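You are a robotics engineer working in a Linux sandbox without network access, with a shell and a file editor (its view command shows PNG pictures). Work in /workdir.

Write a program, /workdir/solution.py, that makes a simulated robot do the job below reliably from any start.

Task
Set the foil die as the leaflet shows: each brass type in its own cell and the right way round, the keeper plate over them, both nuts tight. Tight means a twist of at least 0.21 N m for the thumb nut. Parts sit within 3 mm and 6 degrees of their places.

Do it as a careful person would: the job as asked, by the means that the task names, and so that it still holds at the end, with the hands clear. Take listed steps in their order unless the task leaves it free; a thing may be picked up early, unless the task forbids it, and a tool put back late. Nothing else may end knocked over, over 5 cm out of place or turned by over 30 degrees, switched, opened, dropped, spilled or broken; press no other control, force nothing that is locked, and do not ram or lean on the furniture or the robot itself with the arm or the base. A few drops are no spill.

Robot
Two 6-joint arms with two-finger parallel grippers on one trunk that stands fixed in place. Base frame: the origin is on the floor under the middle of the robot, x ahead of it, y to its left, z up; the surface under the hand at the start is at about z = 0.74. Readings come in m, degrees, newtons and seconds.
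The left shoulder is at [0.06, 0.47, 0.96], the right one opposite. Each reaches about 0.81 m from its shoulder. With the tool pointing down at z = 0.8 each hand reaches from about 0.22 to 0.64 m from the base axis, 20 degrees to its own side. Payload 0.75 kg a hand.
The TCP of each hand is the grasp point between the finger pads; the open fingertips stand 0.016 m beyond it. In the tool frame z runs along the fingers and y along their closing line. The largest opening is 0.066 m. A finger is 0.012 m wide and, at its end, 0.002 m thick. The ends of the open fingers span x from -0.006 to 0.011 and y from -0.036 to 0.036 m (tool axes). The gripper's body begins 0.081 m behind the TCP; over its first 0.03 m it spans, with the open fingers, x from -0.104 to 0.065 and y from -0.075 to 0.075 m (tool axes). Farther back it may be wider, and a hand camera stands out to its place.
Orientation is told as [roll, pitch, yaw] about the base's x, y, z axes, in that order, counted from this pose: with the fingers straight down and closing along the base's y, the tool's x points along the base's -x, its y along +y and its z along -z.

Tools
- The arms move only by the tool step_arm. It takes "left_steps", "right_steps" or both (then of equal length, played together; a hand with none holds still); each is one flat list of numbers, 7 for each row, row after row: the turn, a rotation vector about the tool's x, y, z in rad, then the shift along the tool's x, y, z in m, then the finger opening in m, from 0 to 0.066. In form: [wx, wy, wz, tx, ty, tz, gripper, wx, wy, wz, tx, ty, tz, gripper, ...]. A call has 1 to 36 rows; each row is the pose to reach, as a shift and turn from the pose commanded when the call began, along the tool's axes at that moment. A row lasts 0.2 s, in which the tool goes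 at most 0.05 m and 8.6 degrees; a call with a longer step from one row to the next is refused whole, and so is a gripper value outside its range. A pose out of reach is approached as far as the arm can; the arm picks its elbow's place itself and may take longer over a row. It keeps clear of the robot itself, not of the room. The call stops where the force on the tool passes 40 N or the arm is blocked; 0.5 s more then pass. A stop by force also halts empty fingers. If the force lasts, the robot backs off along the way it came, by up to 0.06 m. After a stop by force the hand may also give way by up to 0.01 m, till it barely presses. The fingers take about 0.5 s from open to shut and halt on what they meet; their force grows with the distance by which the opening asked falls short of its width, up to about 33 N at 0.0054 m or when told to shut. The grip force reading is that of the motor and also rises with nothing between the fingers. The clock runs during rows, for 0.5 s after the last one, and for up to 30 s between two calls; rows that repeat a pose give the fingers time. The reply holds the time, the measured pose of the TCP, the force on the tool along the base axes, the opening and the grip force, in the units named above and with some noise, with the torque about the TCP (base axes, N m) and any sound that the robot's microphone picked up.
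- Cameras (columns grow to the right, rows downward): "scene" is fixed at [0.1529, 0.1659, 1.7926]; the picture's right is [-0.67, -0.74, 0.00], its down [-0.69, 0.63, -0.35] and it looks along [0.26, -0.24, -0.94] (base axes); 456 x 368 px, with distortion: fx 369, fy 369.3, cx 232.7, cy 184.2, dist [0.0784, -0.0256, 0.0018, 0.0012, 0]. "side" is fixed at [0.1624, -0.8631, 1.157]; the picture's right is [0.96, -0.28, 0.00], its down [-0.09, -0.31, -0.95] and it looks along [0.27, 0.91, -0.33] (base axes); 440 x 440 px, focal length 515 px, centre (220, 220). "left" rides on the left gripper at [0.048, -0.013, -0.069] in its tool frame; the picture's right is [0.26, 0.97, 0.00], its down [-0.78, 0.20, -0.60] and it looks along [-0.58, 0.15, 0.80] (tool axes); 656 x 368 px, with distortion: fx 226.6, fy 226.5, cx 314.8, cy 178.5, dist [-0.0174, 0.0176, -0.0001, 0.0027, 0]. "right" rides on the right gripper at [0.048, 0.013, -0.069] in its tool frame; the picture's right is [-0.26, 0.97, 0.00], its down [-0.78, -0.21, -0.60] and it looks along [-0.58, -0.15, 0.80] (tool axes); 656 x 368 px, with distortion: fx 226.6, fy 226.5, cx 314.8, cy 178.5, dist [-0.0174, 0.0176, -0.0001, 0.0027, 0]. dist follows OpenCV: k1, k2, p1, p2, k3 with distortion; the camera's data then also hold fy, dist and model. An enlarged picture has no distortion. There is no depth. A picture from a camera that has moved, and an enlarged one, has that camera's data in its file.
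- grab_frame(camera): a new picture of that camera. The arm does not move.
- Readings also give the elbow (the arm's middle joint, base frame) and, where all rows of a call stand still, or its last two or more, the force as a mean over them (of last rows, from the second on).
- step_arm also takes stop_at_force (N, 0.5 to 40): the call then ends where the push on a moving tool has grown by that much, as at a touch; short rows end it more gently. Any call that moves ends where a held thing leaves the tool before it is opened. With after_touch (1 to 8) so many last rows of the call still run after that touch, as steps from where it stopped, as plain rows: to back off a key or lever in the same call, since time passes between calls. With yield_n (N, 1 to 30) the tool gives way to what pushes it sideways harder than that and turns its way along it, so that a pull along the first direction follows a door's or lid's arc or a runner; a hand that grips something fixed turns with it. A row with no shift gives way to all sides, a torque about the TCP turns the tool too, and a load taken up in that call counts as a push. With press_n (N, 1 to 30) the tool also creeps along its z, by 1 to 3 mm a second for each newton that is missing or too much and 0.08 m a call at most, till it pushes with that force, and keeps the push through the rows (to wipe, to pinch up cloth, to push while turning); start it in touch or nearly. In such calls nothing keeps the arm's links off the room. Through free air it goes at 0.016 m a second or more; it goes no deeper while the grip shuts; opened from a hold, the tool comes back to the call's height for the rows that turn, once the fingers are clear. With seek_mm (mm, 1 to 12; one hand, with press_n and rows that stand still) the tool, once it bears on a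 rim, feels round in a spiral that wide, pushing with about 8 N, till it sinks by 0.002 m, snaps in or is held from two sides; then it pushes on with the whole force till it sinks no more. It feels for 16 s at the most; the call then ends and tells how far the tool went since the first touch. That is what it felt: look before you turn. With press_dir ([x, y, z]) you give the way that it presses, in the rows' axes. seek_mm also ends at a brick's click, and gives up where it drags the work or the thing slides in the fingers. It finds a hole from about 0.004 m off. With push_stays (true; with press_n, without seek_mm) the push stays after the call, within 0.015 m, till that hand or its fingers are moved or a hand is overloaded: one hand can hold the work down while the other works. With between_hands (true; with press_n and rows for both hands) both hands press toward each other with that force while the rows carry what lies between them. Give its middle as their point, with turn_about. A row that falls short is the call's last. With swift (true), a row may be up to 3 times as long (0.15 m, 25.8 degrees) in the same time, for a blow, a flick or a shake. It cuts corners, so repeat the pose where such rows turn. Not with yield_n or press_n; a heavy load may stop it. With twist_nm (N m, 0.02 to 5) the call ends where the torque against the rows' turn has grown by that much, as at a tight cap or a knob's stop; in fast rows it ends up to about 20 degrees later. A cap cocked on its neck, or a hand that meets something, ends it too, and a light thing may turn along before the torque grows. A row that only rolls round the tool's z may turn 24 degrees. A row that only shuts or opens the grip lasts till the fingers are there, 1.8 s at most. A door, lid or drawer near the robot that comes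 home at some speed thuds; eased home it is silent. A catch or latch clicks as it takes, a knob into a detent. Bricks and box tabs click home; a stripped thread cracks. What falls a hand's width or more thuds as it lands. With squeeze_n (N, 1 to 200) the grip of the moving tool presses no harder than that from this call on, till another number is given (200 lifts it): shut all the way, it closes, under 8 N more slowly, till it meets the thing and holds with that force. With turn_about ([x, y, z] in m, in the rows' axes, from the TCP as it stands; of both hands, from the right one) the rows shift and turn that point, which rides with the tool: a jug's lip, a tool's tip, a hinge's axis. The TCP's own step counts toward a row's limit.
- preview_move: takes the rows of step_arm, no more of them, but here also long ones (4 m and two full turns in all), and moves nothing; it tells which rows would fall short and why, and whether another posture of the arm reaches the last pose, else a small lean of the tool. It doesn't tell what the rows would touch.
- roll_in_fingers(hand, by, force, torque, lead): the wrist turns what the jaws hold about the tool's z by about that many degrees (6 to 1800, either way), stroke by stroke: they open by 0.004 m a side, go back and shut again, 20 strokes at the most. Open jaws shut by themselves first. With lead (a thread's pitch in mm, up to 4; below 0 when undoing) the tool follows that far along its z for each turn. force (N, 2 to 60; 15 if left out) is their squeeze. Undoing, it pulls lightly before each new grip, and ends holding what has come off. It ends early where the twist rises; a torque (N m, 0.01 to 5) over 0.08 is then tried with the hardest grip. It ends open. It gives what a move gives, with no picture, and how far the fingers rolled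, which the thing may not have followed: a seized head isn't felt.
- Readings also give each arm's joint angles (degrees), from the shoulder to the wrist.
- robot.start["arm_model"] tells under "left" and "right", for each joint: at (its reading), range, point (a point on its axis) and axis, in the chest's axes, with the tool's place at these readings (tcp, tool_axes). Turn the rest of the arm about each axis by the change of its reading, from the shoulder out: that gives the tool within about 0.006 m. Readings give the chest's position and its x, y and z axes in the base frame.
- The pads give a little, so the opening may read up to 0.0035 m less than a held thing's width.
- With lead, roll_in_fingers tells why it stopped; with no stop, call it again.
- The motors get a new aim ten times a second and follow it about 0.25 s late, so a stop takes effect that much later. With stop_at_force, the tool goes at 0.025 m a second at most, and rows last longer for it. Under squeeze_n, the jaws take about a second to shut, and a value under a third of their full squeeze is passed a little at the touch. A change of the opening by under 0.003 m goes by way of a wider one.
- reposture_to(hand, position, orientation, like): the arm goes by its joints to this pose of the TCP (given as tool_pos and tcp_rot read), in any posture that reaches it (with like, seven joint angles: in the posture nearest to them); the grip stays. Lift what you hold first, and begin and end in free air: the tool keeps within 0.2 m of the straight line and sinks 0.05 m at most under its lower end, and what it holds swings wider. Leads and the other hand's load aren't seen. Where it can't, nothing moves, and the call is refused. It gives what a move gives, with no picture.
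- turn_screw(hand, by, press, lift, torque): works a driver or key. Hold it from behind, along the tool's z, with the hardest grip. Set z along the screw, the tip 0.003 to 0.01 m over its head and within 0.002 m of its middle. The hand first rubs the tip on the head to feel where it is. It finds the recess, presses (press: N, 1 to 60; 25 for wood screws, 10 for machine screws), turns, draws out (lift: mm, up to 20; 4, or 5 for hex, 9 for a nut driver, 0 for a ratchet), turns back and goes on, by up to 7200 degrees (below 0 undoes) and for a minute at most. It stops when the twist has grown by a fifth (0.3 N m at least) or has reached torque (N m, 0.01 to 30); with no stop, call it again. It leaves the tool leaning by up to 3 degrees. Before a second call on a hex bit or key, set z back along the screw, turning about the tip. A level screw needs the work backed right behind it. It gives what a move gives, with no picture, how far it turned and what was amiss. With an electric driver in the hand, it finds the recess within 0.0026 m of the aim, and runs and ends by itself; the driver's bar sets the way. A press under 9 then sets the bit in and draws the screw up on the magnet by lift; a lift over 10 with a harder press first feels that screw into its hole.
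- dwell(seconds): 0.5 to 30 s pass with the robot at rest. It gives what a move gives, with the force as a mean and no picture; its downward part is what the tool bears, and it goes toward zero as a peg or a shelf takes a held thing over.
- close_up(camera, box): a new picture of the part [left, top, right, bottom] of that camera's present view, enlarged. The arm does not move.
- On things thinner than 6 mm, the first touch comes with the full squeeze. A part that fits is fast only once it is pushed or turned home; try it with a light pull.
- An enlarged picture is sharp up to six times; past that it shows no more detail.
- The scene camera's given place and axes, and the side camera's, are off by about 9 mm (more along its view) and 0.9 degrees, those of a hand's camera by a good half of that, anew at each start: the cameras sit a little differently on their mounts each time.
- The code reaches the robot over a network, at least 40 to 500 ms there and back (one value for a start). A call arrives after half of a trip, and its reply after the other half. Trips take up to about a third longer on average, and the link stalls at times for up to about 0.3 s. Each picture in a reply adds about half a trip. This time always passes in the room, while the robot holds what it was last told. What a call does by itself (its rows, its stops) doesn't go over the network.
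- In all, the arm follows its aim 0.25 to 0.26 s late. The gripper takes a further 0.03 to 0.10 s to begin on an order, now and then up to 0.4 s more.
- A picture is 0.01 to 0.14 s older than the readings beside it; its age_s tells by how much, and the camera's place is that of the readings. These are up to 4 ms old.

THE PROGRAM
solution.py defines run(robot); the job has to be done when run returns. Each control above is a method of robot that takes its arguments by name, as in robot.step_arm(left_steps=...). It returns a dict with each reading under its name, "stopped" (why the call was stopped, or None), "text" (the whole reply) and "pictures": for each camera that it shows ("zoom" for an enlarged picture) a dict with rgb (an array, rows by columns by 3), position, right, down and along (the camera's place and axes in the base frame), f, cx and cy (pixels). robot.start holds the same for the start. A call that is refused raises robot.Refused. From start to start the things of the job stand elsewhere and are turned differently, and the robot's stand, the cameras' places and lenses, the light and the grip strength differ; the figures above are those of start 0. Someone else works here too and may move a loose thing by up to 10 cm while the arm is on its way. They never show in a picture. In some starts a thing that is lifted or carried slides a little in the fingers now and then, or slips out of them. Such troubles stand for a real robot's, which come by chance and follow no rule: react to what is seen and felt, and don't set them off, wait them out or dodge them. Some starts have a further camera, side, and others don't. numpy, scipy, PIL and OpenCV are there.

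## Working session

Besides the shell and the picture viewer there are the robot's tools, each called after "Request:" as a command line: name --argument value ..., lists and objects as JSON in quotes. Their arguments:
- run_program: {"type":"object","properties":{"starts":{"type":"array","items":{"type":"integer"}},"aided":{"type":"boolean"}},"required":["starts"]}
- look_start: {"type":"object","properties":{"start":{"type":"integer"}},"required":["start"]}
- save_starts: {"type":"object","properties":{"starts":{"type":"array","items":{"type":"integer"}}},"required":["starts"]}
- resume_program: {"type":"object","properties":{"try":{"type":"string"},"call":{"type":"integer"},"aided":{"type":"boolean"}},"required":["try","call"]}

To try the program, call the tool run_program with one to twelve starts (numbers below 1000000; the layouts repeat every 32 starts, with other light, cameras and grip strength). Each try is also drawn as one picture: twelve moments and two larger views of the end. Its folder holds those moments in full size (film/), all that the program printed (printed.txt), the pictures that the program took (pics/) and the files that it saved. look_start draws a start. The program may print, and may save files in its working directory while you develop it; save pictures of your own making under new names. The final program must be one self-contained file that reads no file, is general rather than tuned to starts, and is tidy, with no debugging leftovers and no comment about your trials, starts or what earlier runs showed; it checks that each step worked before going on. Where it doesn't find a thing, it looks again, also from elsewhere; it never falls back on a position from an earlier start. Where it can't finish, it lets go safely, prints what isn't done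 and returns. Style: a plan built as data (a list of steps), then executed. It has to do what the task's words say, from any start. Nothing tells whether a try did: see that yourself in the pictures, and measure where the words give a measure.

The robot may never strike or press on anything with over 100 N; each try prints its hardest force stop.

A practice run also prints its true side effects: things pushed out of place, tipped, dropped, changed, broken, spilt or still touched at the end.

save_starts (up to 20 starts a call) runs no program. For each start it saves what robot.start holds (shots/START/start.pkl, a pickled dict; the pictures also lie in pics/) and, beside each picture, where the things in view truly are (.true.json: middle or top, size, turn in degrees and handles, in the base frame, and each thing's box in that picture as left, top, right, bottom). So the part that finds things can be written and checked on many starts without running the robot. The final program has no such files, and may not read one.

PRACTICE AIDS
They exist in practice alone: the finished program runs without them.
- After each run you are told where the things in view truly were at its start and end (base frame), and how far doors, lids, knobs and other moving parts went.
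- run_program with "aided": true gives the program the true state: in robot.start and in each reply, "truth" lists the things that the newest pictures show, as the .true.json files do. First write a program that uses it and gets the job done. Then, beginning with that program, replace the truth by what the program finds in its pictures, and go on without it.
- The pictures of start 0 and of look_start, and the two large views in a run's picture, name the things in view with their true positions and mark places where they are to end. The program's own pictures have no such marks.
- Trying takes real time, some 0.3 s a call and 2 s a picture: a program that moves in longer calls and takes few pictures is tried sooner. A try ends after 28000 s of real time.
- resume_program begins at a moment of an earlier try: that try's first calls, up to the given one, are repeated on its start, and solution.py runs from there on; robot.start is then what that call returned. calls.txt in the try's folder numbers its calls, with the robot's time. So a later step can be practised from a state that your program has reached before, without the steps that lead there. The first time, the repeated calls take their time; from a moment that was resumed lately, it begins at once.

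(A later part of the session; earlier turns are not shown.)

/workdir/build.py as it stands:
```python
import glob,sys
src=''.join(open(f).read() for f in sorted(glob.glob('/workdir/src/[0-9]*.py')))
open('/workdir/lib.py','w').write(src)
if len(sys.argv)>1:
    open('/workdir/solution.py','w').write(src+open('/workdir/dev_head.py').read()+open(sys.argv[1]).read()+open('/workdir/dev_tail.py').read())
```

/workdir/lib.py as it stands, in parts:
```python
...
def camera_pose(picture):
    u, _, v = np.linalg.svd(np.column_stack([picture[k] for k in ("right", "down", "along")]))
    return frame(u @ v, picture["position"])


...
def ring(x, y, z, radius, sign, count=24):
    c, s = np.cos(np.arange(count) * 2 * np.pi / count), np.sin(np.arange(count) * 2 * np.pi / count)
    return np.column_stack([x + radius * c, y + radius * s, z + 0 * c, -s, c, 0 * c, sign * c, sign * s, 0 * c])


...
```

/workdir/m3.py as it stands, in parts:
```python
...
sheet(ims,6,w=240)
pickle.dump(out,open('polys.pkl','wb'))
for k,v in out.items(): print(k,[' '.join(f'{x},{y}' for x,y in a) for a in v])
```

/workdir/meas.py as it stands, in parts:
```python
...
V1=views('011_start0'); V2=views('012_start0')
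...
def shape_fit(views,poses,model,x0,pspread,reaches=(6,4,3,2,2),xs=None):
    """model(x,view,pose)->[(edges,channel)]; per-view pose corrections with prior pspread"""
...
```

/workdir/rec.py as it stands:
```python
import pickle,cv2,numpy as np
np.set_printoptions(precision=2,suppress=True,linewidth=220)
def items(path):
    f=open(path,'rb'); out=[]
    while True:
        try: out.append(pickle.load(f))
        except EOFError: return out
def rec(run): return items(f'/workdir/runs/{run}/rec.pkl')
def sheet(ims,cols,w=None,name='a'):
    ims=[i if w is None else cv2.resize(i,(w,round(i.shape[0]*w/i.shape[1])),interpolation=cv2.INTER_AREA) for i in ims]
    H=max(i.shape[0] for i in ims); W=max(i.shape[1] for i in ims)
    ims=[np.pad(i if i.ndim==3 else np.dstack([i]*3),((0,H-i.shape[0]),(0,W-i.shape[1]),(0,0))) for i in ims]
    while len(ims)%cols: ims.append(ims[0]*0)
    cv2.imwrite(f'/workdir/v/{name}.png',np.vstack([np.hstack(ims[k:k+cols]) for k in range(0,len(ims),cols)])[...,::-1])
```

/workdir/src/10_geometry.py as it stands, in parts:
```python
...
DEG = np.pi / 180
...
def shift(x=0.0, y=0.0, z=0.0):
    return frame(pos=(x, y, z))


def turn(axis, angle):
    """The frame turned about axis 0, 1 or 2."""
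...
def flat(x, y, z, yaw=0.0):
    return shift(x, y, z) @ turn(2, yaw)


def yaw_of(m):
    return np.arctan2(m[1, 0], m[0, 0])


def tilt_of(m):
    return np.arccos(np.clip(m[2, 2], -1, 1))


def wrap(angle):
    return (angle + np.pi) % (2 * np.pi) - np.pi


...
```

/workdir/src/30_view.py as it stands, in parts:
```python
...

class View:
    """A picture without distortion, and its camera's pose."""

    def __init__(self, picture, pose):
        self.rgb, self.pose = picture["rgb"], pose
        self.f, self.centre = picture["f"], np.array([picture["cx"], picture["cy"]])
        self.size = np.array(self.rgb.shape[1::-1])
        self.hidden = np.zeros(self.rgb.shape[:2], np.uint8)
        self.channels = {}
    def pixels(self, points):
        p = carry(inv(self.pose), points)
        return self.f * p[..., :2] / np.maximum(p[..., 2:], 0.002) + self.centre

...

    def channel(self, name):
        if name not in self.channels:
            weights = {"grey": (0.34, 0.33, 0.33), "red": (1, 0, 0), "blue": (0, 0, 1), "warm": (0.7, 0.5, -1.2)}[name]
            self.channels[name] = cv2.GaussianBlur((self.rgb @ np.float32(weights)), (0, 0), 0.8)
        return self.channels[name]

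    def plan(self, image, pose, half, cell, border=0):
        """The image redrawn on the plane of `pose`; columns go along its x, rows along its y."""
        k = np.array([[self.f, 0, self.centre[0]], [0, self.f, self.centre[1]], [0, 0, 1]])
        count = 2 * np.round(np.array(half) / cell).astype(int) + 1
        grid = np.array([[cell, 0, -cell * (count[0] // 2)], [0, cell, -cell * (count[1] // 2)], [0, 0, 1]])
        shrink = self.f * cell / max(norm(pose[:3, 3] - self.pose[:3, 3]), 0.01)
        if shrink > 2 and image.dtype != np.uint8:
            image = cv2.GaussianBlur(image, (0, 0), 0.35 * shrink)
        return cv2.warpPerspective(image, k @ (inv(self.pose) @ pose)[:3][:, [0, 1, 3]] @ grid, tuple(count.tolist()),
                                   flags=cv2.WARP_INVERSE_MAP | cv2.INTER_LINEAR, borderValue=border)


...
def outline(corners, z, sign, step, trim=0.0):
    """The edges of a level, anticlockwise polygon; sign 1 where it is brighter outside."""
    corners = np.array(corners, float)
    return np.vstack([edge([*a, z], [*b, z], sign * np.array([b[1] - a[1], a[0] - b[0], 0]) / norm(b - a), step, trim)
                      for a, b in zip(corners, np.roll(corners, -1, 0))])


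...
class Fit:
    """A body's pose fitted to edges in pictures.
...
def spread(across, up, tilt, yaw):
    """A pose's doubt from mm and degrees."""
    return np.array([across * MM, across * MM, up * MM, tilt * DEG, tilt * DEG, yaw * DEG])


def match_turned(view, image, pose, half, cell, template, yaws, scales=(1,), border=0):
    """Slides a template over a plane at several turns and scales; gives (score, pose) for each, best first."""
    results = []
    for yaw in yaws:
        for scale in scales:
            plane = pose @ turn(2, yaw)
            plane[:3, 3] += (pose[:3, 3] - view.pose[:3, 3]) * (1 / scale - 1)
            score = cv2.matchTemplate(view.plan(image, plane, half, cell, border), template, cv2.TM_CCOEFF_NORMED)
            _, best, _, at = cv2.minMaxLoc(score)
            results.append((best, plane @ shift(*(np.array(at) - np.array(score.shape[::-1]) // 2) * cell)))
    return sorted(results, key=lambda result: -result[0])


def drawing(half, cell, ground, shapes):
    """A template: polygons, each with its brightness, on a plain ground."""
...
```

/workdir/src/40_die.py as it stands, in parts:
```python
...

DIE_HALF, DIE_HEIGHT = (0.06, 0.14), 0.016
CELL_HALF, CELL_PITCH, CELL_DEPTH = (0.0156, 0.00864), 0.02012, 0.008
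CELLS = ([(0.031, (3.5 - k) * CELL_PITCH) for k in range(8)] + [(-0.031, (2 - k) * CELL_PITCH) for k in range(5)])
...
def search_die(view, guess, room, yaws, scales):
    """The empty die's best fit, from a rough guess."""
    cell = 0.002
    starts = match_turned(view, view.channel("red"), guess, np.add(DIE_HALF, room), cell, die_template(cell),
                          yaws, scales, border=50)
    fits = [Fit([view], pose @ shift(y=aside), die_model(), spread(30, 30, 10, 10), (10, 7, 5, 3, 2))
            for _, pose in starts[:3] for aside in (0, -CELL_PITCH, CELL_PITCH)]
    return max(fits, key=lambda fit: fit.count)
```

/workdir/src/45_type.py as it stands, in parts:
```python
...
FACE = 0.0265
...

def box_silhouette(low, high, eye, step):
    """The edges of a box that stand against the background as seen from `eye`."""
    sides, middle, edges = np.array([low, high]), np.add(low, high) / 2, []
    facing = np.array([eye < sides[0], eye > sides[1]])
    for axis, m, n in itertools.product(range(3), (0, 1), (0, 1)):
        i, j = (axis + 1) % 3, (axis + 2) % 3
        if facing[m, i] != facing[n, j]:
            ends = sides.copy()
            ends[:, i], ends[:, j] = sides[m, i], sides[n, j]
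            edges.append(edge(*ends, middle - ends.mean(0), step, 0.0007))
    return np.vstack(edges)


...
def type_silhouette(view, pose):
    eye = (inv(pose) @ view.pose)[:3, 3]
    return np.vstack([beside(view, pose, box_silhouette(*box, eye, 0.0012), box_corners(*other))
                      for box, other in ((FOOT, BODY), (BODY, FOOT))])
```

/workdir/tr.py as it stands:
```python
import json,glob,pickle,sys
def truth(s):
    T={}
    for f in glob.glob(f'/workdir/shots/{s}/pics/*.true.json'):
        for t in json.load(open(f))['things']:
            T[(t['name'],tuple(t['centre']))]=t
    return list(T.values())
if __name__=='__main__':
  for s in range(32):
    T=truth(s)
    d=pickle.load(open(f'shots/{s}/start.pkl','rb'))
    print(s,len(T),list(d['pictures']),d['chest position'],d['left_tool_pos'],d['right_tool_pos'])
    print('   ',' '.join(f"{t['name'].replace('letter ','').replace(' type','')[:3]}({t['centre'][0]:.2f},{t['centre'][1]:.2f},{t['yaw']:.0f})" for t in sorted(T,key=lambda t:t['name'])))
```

View /workdir/v/a.png

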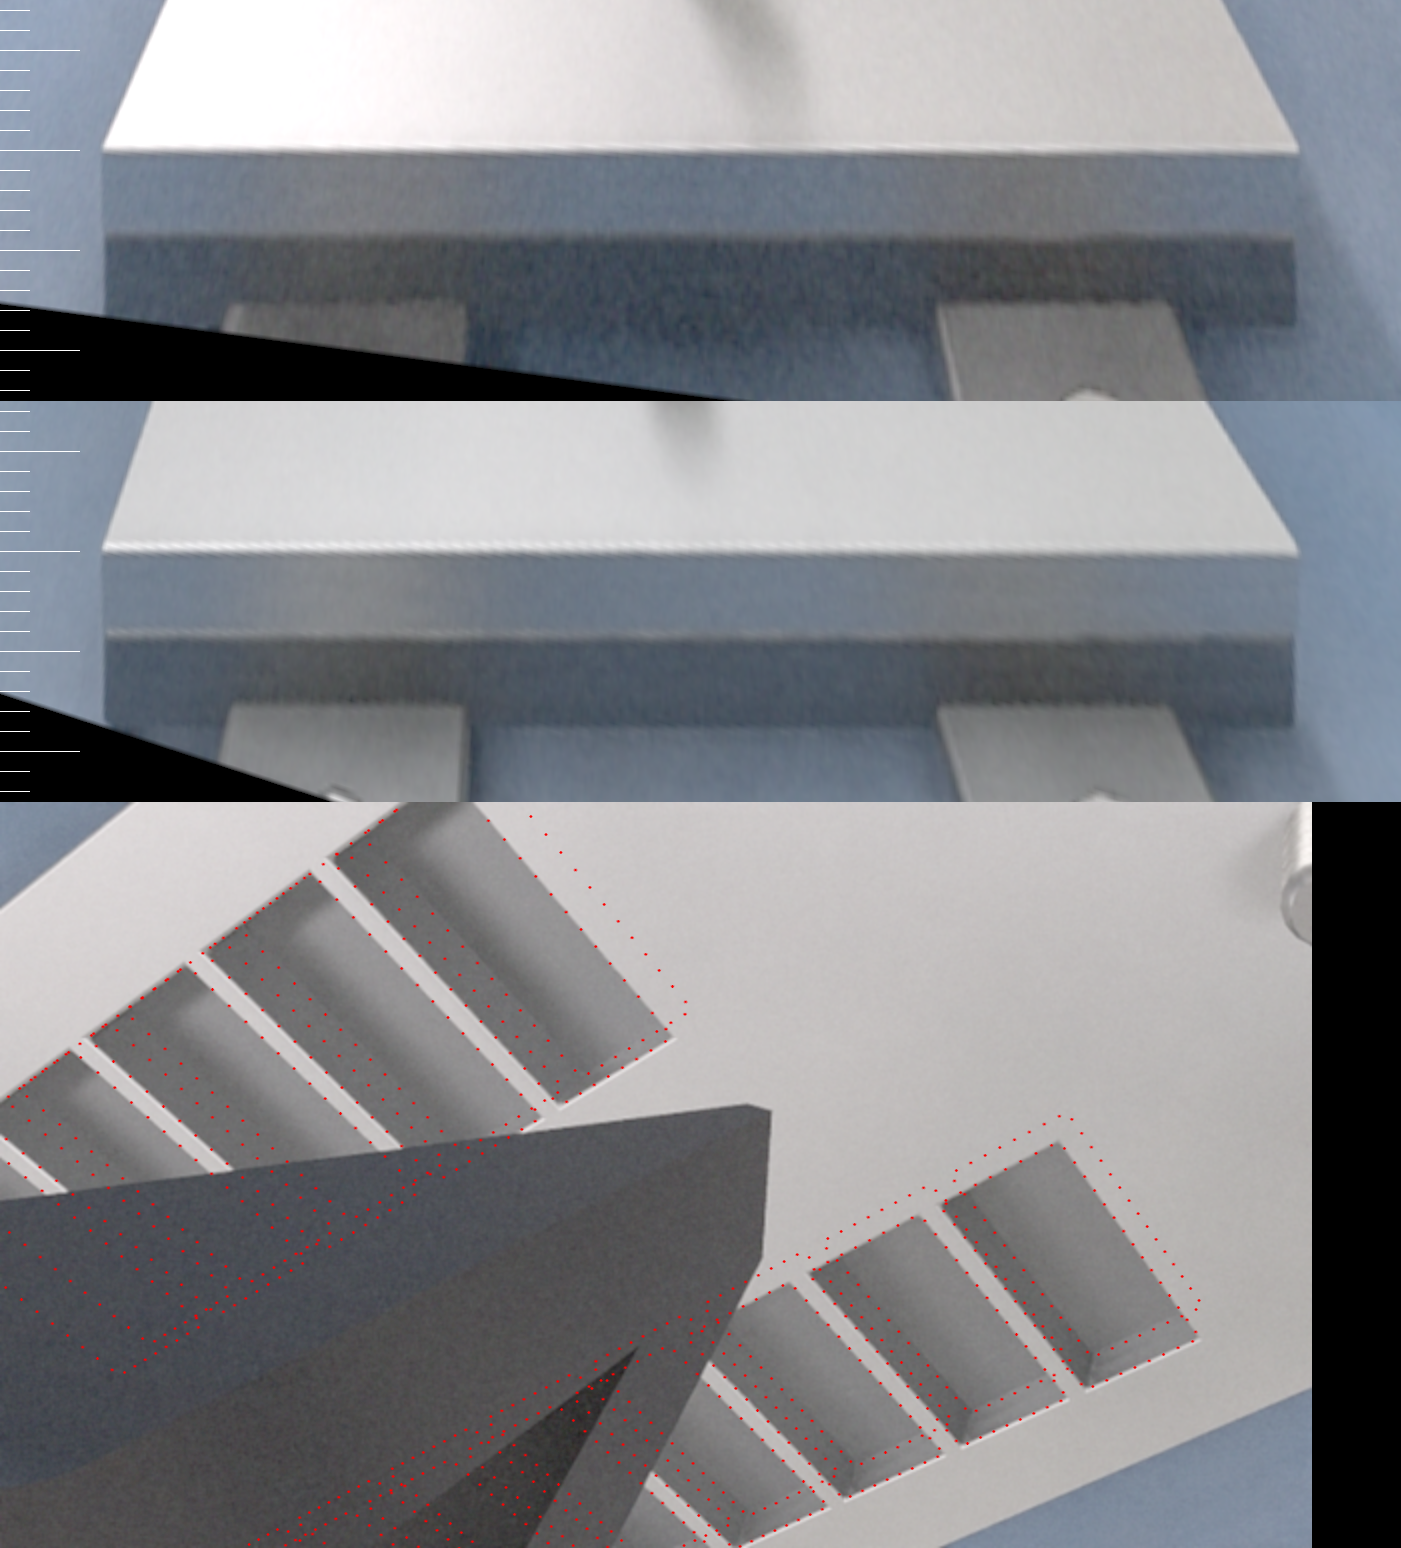

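```bash
cd /workdir; python3 - <<'E'
import pickle,textwrap
P=pickle.load(open('polys.pkl','rb'))
T={k:' / '.join(' '.join(f'{x},{y}' for x,y in a) for a in v) for k,v in P.items()}
T['I']="91,-20 91,20 -91,20 -91,-20"
T['diamond']="92,0 0,70 -92,0 0,-70 / -35,0 0,26 35,0 0,-26"
T['M']="91,-30 -37,0 91,30 91,69 -91,69 -91,43 44,43 -91,11 -91,-11 44,-43 -91,-43 -91,-69 91,-69"
T['A']="91,-18 91,18 -91,69 -91,38 -46,26 -46,-26 -91,-38 -91,-69 / 58,0 -15,-18 -15,18"
T['K']="91,-37 11,-37 91,27 91,65 15,4 -91,70 -91,32 -10,-19 -26,-37 -91,-37 -91,-69 91,-69"
T['N']="91,-69 91,-29 -43,38 91,38 91,69 -91,69 -91,29 42,-38 -91,-38 -91,-69"
T['R']="91,-69 91,20 87,34 82,44 73,53 59,60 50,62 30,62 21,61 2,53 -5,48 -14,31 -91,70 -91,33 -24,0 -24,-36 -91,-36 -91,-69 / 10,14 13,20 17,25 29,30 41,30 49,27 58,17 61,9 61,-36 9,-36"
T['B']=T['B'].replace('-90,-68 91,-68','-91,-69 91,-69').replace('-56,-35 -62,-33','-62,-36').replace('-12,-28 -14,-35','-12,-36').replace('18,-34 18,11','18,-36 18,11').replace('62,-28 60,-36','62,-36')
txt='# Outlines of the glyphs as cast (mirrored), in tenths of a mm; a slash begins a hole.\nGLYPH_OUTLINES = {\n'
for k in ['A','B','C','I','K','M','N','R','S','o','8','diamond']:
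    ind=len(k)+8
    lines=textwrap.wrap(T[k],116-ind-3,break_on_hyphens=False)
    txt+=f'    "{k}": '+('\n'+' '*ind).join('"'+l+(' ' if i<len(lines)-1 else '')+'"' for i,l in enumerate(lines))+',\n'
txt+='}\n'
s=open('src/45_type.py').read()
s=s.replace('''

def box_silhouette''','''
'''+txt+'''GLYPHS = {name: [np.array([point.split(",") for point in loop.split()], float) / 1e4 for loop in text.split("/")]
          for name, text in GLYPH_OUTLINES.items()}
GLYPH_EDGES = {name: np.vstack([outline(loop, FACE, -1, 0.001) for loop in loops]) for name, loops in GLYPHS.items()}
EITHER_WAY_ROUND = ("I", "N", "o", "diamond")


def box_silhouette''',1)
s+='''def type_model(glyph):
    def model(view, pose):
        face_shows = (inv(pose) @ view.pose)[2, 3] > FACE + 0.015
        return [(type_silhouette(view, pose), "warm", None)] + [(GLYPH_EDGES[glyph], "red", None)] * int(face_shows)
    return model


@functools.lru_cache(None)
def glyph_template(glyph, cell):
    return drawing((0.01, 0.0072), cell, 0, [(loop, float(k == 0)) for k, loop in enumerate(GLYPHS[glyph])])


def glyph_likeness(view, pose, glyph):
    """How well the picture shows this glyph on a type at this pose; 1 at best."""
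    cell = 0.00025
    face = view.plan(view.channel("red"), pose @ shift(z=FACE), (0.01, 0.0072), cell)
    return float(cv2.matchTemplate(face, glyph_template(glyph, cell), cv2.TM_CCOEFF_NORMED)[0, 0])


def read_type(view, guess, room, glyphs=tuple(GLYPHS), yaws=np.arange(0, 360, 10) * DEG, doubt=spread(3, 1.5, 0.5, 8)):
    """The type within `room` of a guessed pose: its likeness, glyph and fit."""
    cell, matches = 0.0006, []
    for yaw in yaws:
        face = guess @ turn(2, yaw) @ shift(z=FACE)
        plan = view.plan(view.channel("red"), face, np.add((0.01, 0.0072), room), cell)
        for glyph in glyphs:
            score, offset = best_match(plan, glyph_template(glyph, cell), cell)
            matches.append((score, glyph, face @ shift(*offset, -FACE)))
    matches.sort(key=lambda match: -match[0])
    results, tried = [], []
    for score, glyph, pose in matches:
        if len(tried) == 4 or score < matches[0][0] - 0.2:
            break
        if not any(glyph == other and pose[:3, 0] @ ahead > 0.8 for other, ahead in tried):
            tried.append((glyph, pose[:3, 0]))
            fit = Fit([view], pose, type_model(glyph), doubt, view.reaches(pose, 0.0012))
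            results.append((glyph_likeness(view, fit.pose, glyph), glyph, fit))
    return max(results, key=lambda result: result[0])


'''
open('src/45_type.py','w').write(s)
s=open('src/30_view.py').read()
s=s.replace('''            score = cv2.matchTemplate(view.plan(image, plane, half, cell, border), template, cv2.TM_CCOEFF_NORMED)
            _, best, _, at = cv2.minMaxLoc(score)
            results.append((best, plane @ shift(*(np.array(at) - np.array(score.shape[::-1]) // 2) * cell)))
''','''            score, offset = best_match(view.plan(image, plane, half, cell, border), template, cell)
            results.append((score, plane @ shift(*offset)))
''')
s=s.replace('''def match_turned(''','''def best_match(plan, template, cell):
    """A template's best score on a plan, and its offset there from the middle."""
    scores = cv2.matchTemplate(plan, template, cv2.TM_CCOEFF_NORMED)
    _, best, _, at = cv2.minMaxLoc(scores)
    return best, (np.array(at) - np.array(scores.shape[::-1]) // 2) * cell


def match_turned(''')
s=s.replace('''    def plan(self''','''    def reaches(self, pose, first):
        """Search widths in pixels for a fit that begins `first` metres off."""
        return np.geomspace(max(2.5, first * self.f / norm(pose[:3, 3] - self.pose[:3, 3])), 2, 4).round()

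    def plan(self''')
# cache the blurred pictures
s=s.replace('''        shrink = self.f * cell / max(norm(pose[:3, 3] - self.pose[:3, 3]), 0.01)
        if shrink > 2 and image.dtype != np.uint8:
            image = cv2.GaussianBlur(image, (0, 0), 0.35 * shrink)
''','''        shrink = self.f * cell / max(norm(pose[:3, 3] - self.pose[:3, 3]), 0.02)
        image = self.channel(channel, max(0.8, round(0.4 * shrink)))
''').replace('def plan(self, image, pose','def plan(self, channel, pose').replace('"""The image redrawn','"""The picture redrawn')
s=s.replace('''    def channel(self, name):
        if name not in self.channels:
            weights = {"grey": (0.34, 0.33, 0.33), "red": (1, 0, 0), "blue": (0, 0, 1), "warm": (0.7, 0.5, -1.2)}[name]
            self.channels[name] = cv2.GaussianBlur((self.rgb @ np.float32(weights)), (0, 0), 0.8)
        return self.channels[name]
''','''    def channel(self, name, blur=0.8):
        if (name, blur) not in self.channels:
            self.channels[name, blur] = cv2.GaussianBlur(self.rgb @ np.float32(CHANNELS[name]), (0, 0), blur)
        return self.channels[name, blur]
''').replace('''class View:''','''CHANNELS = {"grey": (0.34, 0.33, 0.33), "red": (1, 0, 0), "blue": (0, 0, 1), "warm": (0.7, 0.5, -1.2)}


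class View:''').replace('def match_turned(view, image,','def match_turned(view, channel,').replace('view.plan(image, plane','view.plan(channel, plane')
open('src/30_view.py','w').write(s)
s=open('src/45_type.py').read().replace('view.channel("red")','"red"'); open('src/45_type.py','w').write(s)
s=open('src/40_die.py').read().replace('view.channel("red")','"red"').replace('(0.06, 0.14), 0.016','(0.06, 0.14), 0.0174').replace('0.02012, 0.008','0.02012, 0.0084'); open('src/40_die.py','w').write(s)
s=open('src/10_geometry.py').read(); open('src/10_geometry.py','w').write('import functools\n'+s)
E
python3 build.py; cat > m6.py <<'E'
from meas import *
from tr import truth
import time
T=truth(0)
for V in (V1,V2):
  for i,v in enumerate(V):
    if ' type' not in v.name: continue
    c=[t for t in T if t['name'] in v.name]
    t=min(c,key=lambda t:norm(v.pixels(np.array(t['centre'])+(-.014,.009,0))-v.size/2))
    g=flat(t['centre'][0]-.012,t['centre'][1]+.006,.7386)
    t0=time.time(); sc,gl,f=read_type(v,g,.012)
    print(v.name[:22].ljust(22),gl[:2],round(sc,2),f.count,round(f.share,2),((f.pose[:3,3]-t['centre'])*1000+(0,0,15.4)).round(1),round(wrap(yaw_of(f.pose)-(t['yaw']+90)*DEG)/DEG,1),round(tilt_of(f.pose)/DEG,1),round(time.time()-t0,2))
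E
python3 m6.py
```

```text
letter r type top      R 0.98 143 0.7 [-13.8   7.9  -1.7] -0.3 0.6 0.09
letter i type top      I 0.99 134 0.77 [-12.9   8.5  -1.7] 179.8 0.9 0.06
letter c type top      C 0.99 89 0.74 [-14.1   9.6   0.9] -0.2 0.3 0.05
letter s type top      S 0.99 119 0.7 [-13.    9.7  -1.5] 0.1 0.3 0.07
diamond type top       di 0.99 131 0.78 [-13.2  10.8  -1.6] 179.2 0.7 0.08
letter o type top      o 0.99 111 0.68 [-14.    9.9  -1.8] -0.2 1.4 0.07
diamond type top       di 0.99 128 0.68 [-11.3   6.8  -1.4] 0.1 0.3 0.07
letter r type side     R 0.97 150 0.71 [-12.3   9.7  -1.5] -0.3 0.2 0.08
letter i type side     I 0.98 120 0.74 [-11.4  10.8  -2.3] -0.1 0.2 0.06
letter b type top      B 0.98 169 0.79 [-14.1  10.2   0.5] 0.3 0.4 0.06
letter m type top      M 0.98 191 0.77 [-15.1  10.9   0.8] -0.5 0.5 0.05
letter a type top      A 0.99 113 0.84 [-15.3  10.    0. ] -0.2 0.1 0.05
letter k type top      K 0.88 108 0.89 [-15.1   9.3  -0.2] -0.7 0.2 0.06
letter n type top      N 0.99 135 0.8 [-14.4   9.1   0. ] -0.1 0.1 0.08
figure eight type top  8 0.99 109 0.85 [-15.2   9.7   0. ] 0.3 0.2 0.06
letter b type side     B 0.97 158 0.74 [-12.5  11.3  -0. ] 0.1 0.2 0.07
letter m type side     M 0.98 141 0.77 [-14.8  11.1   0.5] -0.7 0.1 0.06
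scene letter b type    B 0.93 110 0.53 [-13.8   9.5   0. ] -0.1 0.4 0.07
scene letter r type    R 0.94 141 0.7 [-12.3   9.7  -0.2] -0.3 0.3 0.08
scene letter i type    I 0.97 103 0.65 [-10.7  10.3  -0.1] 179.6 0.0 0.06
scene letter m type    M 0.92 135 0.54 [-15.8   8.7   0. ] -0.2 0.3 0.05
scene letter c type    C 0.95 119 0.64 [-13.  10.   0.] -0.5 0.3 0.05
scene letter a type    A 0.94 112 0.59 [-15.6   8.6  -0. ] 0.1 0.2 0.05
scene letter s type    S 0.95 128 0.68 [-10.7  11.3  -0. ] 0.2 0.3 0.06
scene letter k type    K 0.94 131 0.65 [-15.    8.7  -0.1] -1.4 0.2 0.05
scene diamond type     di 0.97 126 0.74 [-11.3  11.4   0. ] 179.0 0.2 0.08
scene letter n type    N 0.93 166 0.76 [-14.5   8.3  -0.2] 179.9 0.2 0.08
scene letter o type    o 0.96 117 0.66 [-12.   10.3   0. ] -1.3 0.2 0.07
scene figure eight typ 8 0.94 123 0.64 [-15.3   8.8  -0.3] -0.0 0.2 0.07
scene diamond type     di 0.96 136 0.7 [-11.8   9.5  -0. ] 179.6 0.0 0.07
letter r type top      R 0.99 122 0.64 [-13.9   8.2  -1.4] -0.4 0.6 0.09
letter i type top      I 0.99 142 0.81 [-13.1   8.4  -2.3] 179.9 1.7 0.07
letter c type top      C 0.99 126 0.67 [-15.1   8.8  -0.2] -0.2 1.9 0.06
letter s type top      S 0.99 98 0.57 [-13.1   9.   -2. ] 0.1 0.4 0.07
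diamond type top       di 0.99 94 0.56 [-13.7   9.6  -1.9] 179.3 0.5 0.08
letter o type top      o 0.99 76 0.49 [-14.3   8.8  -1.4] -0.1 0.7 0.08
diamond type top       di 0.99 61 0.37 [-12.9   8.   -2.3] -179.7 0.7 0.08
letter b type top      B 0.99 149 0.77 [-13.8  10.3   0.1] 0.2 0.2 0.08
letter m type top      M 0.99 154 0.67 [-14.9  11.   -0.1] -0.6 0.4 0.05
letter a type top      A 0.99 141 0.81 [-15.4  10.    0. ] -0.2 0.2 0.05
letter k type top      K 0.99 126 0.61 [-14.3   9.1  -0.5] -0.8 0.1 0.05
letter n type top      N 0.99 161 0.79 [-14.6   9.   -0.2] 179.9 0.2 0.08
figure eight type top  8 0.99 122 0.66 [-15.1   9.6  -0.3] 0.3 0.1 0.06
```

```bash
cd /workdir; cat > m7.py <<'E'
from meas import *
from tr import truth
def nm(x,v,p): return [(ring(0,0,.02,x[0]*1e-3,-1,36),'red'),(ring(0,0,.02,x[1]*1e-3,1,24),'red')]
vs=[V1[7],V2[25],V1[38],V2[33],V1[10],V1[41]]
c=[(.651,.158)]*2+[(.601,-.228)]*2+[(.651,.158),(.601,-.228)]
ps=[]
tp=drawing((.017,.017),.0005,0,[(ring(0,0,0,.013,1)[:,:2],1),(ring(0,0,0,.0042,1)[:,:2],0)])
for v,k in zip(vs,c):
    sc,p=match_turned(v,'red',flat(k[0]-.013,k[1]+.009,.7586),(.03,.03),.0005,tp,[0])[0]; ps.append(p@shift(z=-.02)); print(round(sc,2),p[:3,3]*1000)
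x,ps=shape_fit(vs,ps,nm,[13,4.2],spread(2,.5,.3,.01),(10,6,4,3,2)); print(x)
def undist(p):
    K=np.array([[p['f'],0,p['cx']],[0,p['fy'],p['cy']],[0,0,1]]); K2=K.copy(); K2[1,1]=p['f']
    return View(dict(p,rgb=cv2.undistort(p['rgb'],K,np.array(p['dist']),None,K2)),camera_pose(p))
D=pickle.load(open('dies.pkl','rb')); ims=[]
print(type(D), D[0] if not isinstance(D,dict) else list(D.items())[0])
for s in range(32):
    d=pickle.load(open(f'shots/{s}/start.pkl','rb')); v=undist(d['pictures']['scene']); T=truth(s)
    k=[t for t in T if 'keeper' in t['name']][0]
    pl=v.plan('red',flat(k['centre'][0]+.1,k['centre'][1],.74),(.1,.1),.002)
    foot=[np.argmax(r>150)*2 for r in pl[[10,50,90]]]
    near=min(np.hypot(t['centre'][0]-.06,abs(t['centre'][1])-.47) for t in T)
    print(s,'keeper',k['centre'][:2],k['yaw'],'foot',foot,'nearest',round(near,3),end=' | ' if s%2==0 else '\n')
d=pickle.load(open('shots/0/start.pkl','rb'))
sheet([cv2.resize(d['pictures'][c]['rgb'],None,fx=1.6,fy=1.6) for c in ('scene','side')],2)
E
python3 m7.py
```

```text
0.95 [638.  166.5 758.6]
0.97 [637.  167.  758.6]
0.97 [ 586.5 -220.   758.6]
0.96 [ 586.  -220.   758.6]
0.88 [634.5 168.  758.6]
0.88 [ 585.  -220.   758.6]
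n 365 median res 0.06
[12.93  4.49]
<class 'dict'> (0, array([[ 1.  ,  0.03,  0.  ,  0.46],
       [-0.03,  1.  ,  0.  , -0.04],
       [ 0.  ,  0.  ,  1.  ,  0.76],
       [ 0.  ,  0.  ,  0.  ,  1.  ]]))
0 keeper [0.633, -0.018] -85.0 foot [np.int64(76), np.int64(80), np.int64(84)] nearest 0.311 | 1 keeper [0.622, -0.05] -90.0 foot [np.int64(112), np.int64(114), np.int64(114)] nearest 0.338
2 keeper [0.641, 0.03] -84.0 foot [np.int64(96), np.int64(96), np.int64(96)] nearest 0.399 | 3 keeper [0.654, 0.042] -90.0 foot [np.int64(86), np.int64(86), np.int64(86)] nearest 0.382
4 keeper [0.623, -0.027] -97.0 foot [np.int64(122), np.int64(120), np.int64(118)] nearest 0.358 | 5 keeper [0.644, -0.03] -81.0 foot [np.int64(128), np.int64(128), np.int64(130)] nearest 0.326
6 keeper [0.648, -0.06] -93.0 foot [np.int64(92), np.int64(92), np.int64(92)] nearest 0.341 | 7 keeper [0.642, -0.09] -89.0 foot [np.int64(98), np.int64(96), np.int64(96)] nearest 0.284
8 keeper [0.622, 0.0] -90.0 foot [np.int64(116), np.int64(116), np.int64(116)] nearest 0.316 | 9 keeper [0.62, -0.043] -89.0 foot [np.int64(144), np.int64(146), np.int64(146)] nearest 0.335
10 keeper [0.618, -0.083] -94.0 foot [np.int64(144), np.int64(142), np.int64(142)] nearest 0.342 | 11 keeper [0.635, -0.073] -92.0 foot [np.int64(82), np.int64(84), np.int64(86)] nearest 0.372
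12 keeper [0.655, -0.115] -92.0 foot [np.int64(90), np.int64(90), np.int64(90)] nearest 0.38 | 13 keeper [0.619, -0.063] -84.0 foot [np.int64(108), np.int64(112), np.int64(114)] nearest 0.285
14 keeper [0.627, -0.099] -80.0 foot [np.int64(124), np.int64(124), np.int64(126)] nearest 0.281 | 15 keeper [0.618, -0.095] -87.0 foot [np.int64(142), np.int64(142), np.int64(140)] nearest 0.323
16 keeper [0.632, 0.017] -94.0 foot [np.int64(122), np.int64(124), np.int64(124)] nearest 0.297 | 17 keeper [0.631, 0.081] -90.0 foot [np.int64(122), np.int64(124), np.int64(124)] nearest 0.396
18 keeper [0.65, -0.051] -88.0 foot [np.int64(98), np.int64(98), np.int64(100)] nearest 0.322 | 19 keeper [0.639, -0.086] -98.0 foot [np.int64(100), np.int64(102), np.int64(104)] nearest 0.307
20 keeper [0.628, -0.013] -95.0 foot [np.int64(124), np.int64(128), np.int64(132)] nearest 0.34 | 21 keeper [0.644, 0.069] -89.0 foot [np.int64(76), np.int64(78), np.int64(82)] nearest 0.328
22 keeper [0.627, 0.018] -84.0 foot [np.int64(138), np.int64(138), np.int64(136)] nearest 0.336 | 23 keeper [0.633, 0.05] -90.0 foot [np.int64(108), np.int64(108), np.int64(110)] nearest 0.372
24 keeper [0.626, 0.036] -90.0 foot [np.int64(110), np.int64(114), np.int64(118)] nearest 0.376 | 25 keeper [0.618, 0.012] -88.0 foot [np.int64(100), np.int64(100), np.int64(98)] nearest 0.284
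26 keeper [0.628, -0.102] -91.0 foot [np.int64(80), np.int64(74), np.int64(70)] nearest 0.278 | 27 keeper [0.621, -0.069] -82.0 foot [np.int64(98), np.int64(100), np.int64(100)] nearest 0.362
28 keeper [0.637, -0.036] -81.0 foot [np.int64(96), np.int64(96), np.int64(96)] nearest 0.295 | 29 keeper [0.618, -0.098] -94.0 foot [np.int64(142), np.int64(144), np.int64(148)] nearest 0.363
30 keeper [0.642, 0.022] -97.0 foot [np.int64(114), np.int64(114), np.int64(114)] nearest 0.332 | 31 keeper [0.63, -0.075] -96.0 foot [np.int64(120), np.int64(122), np.int64(124)] nearest 0.338
```

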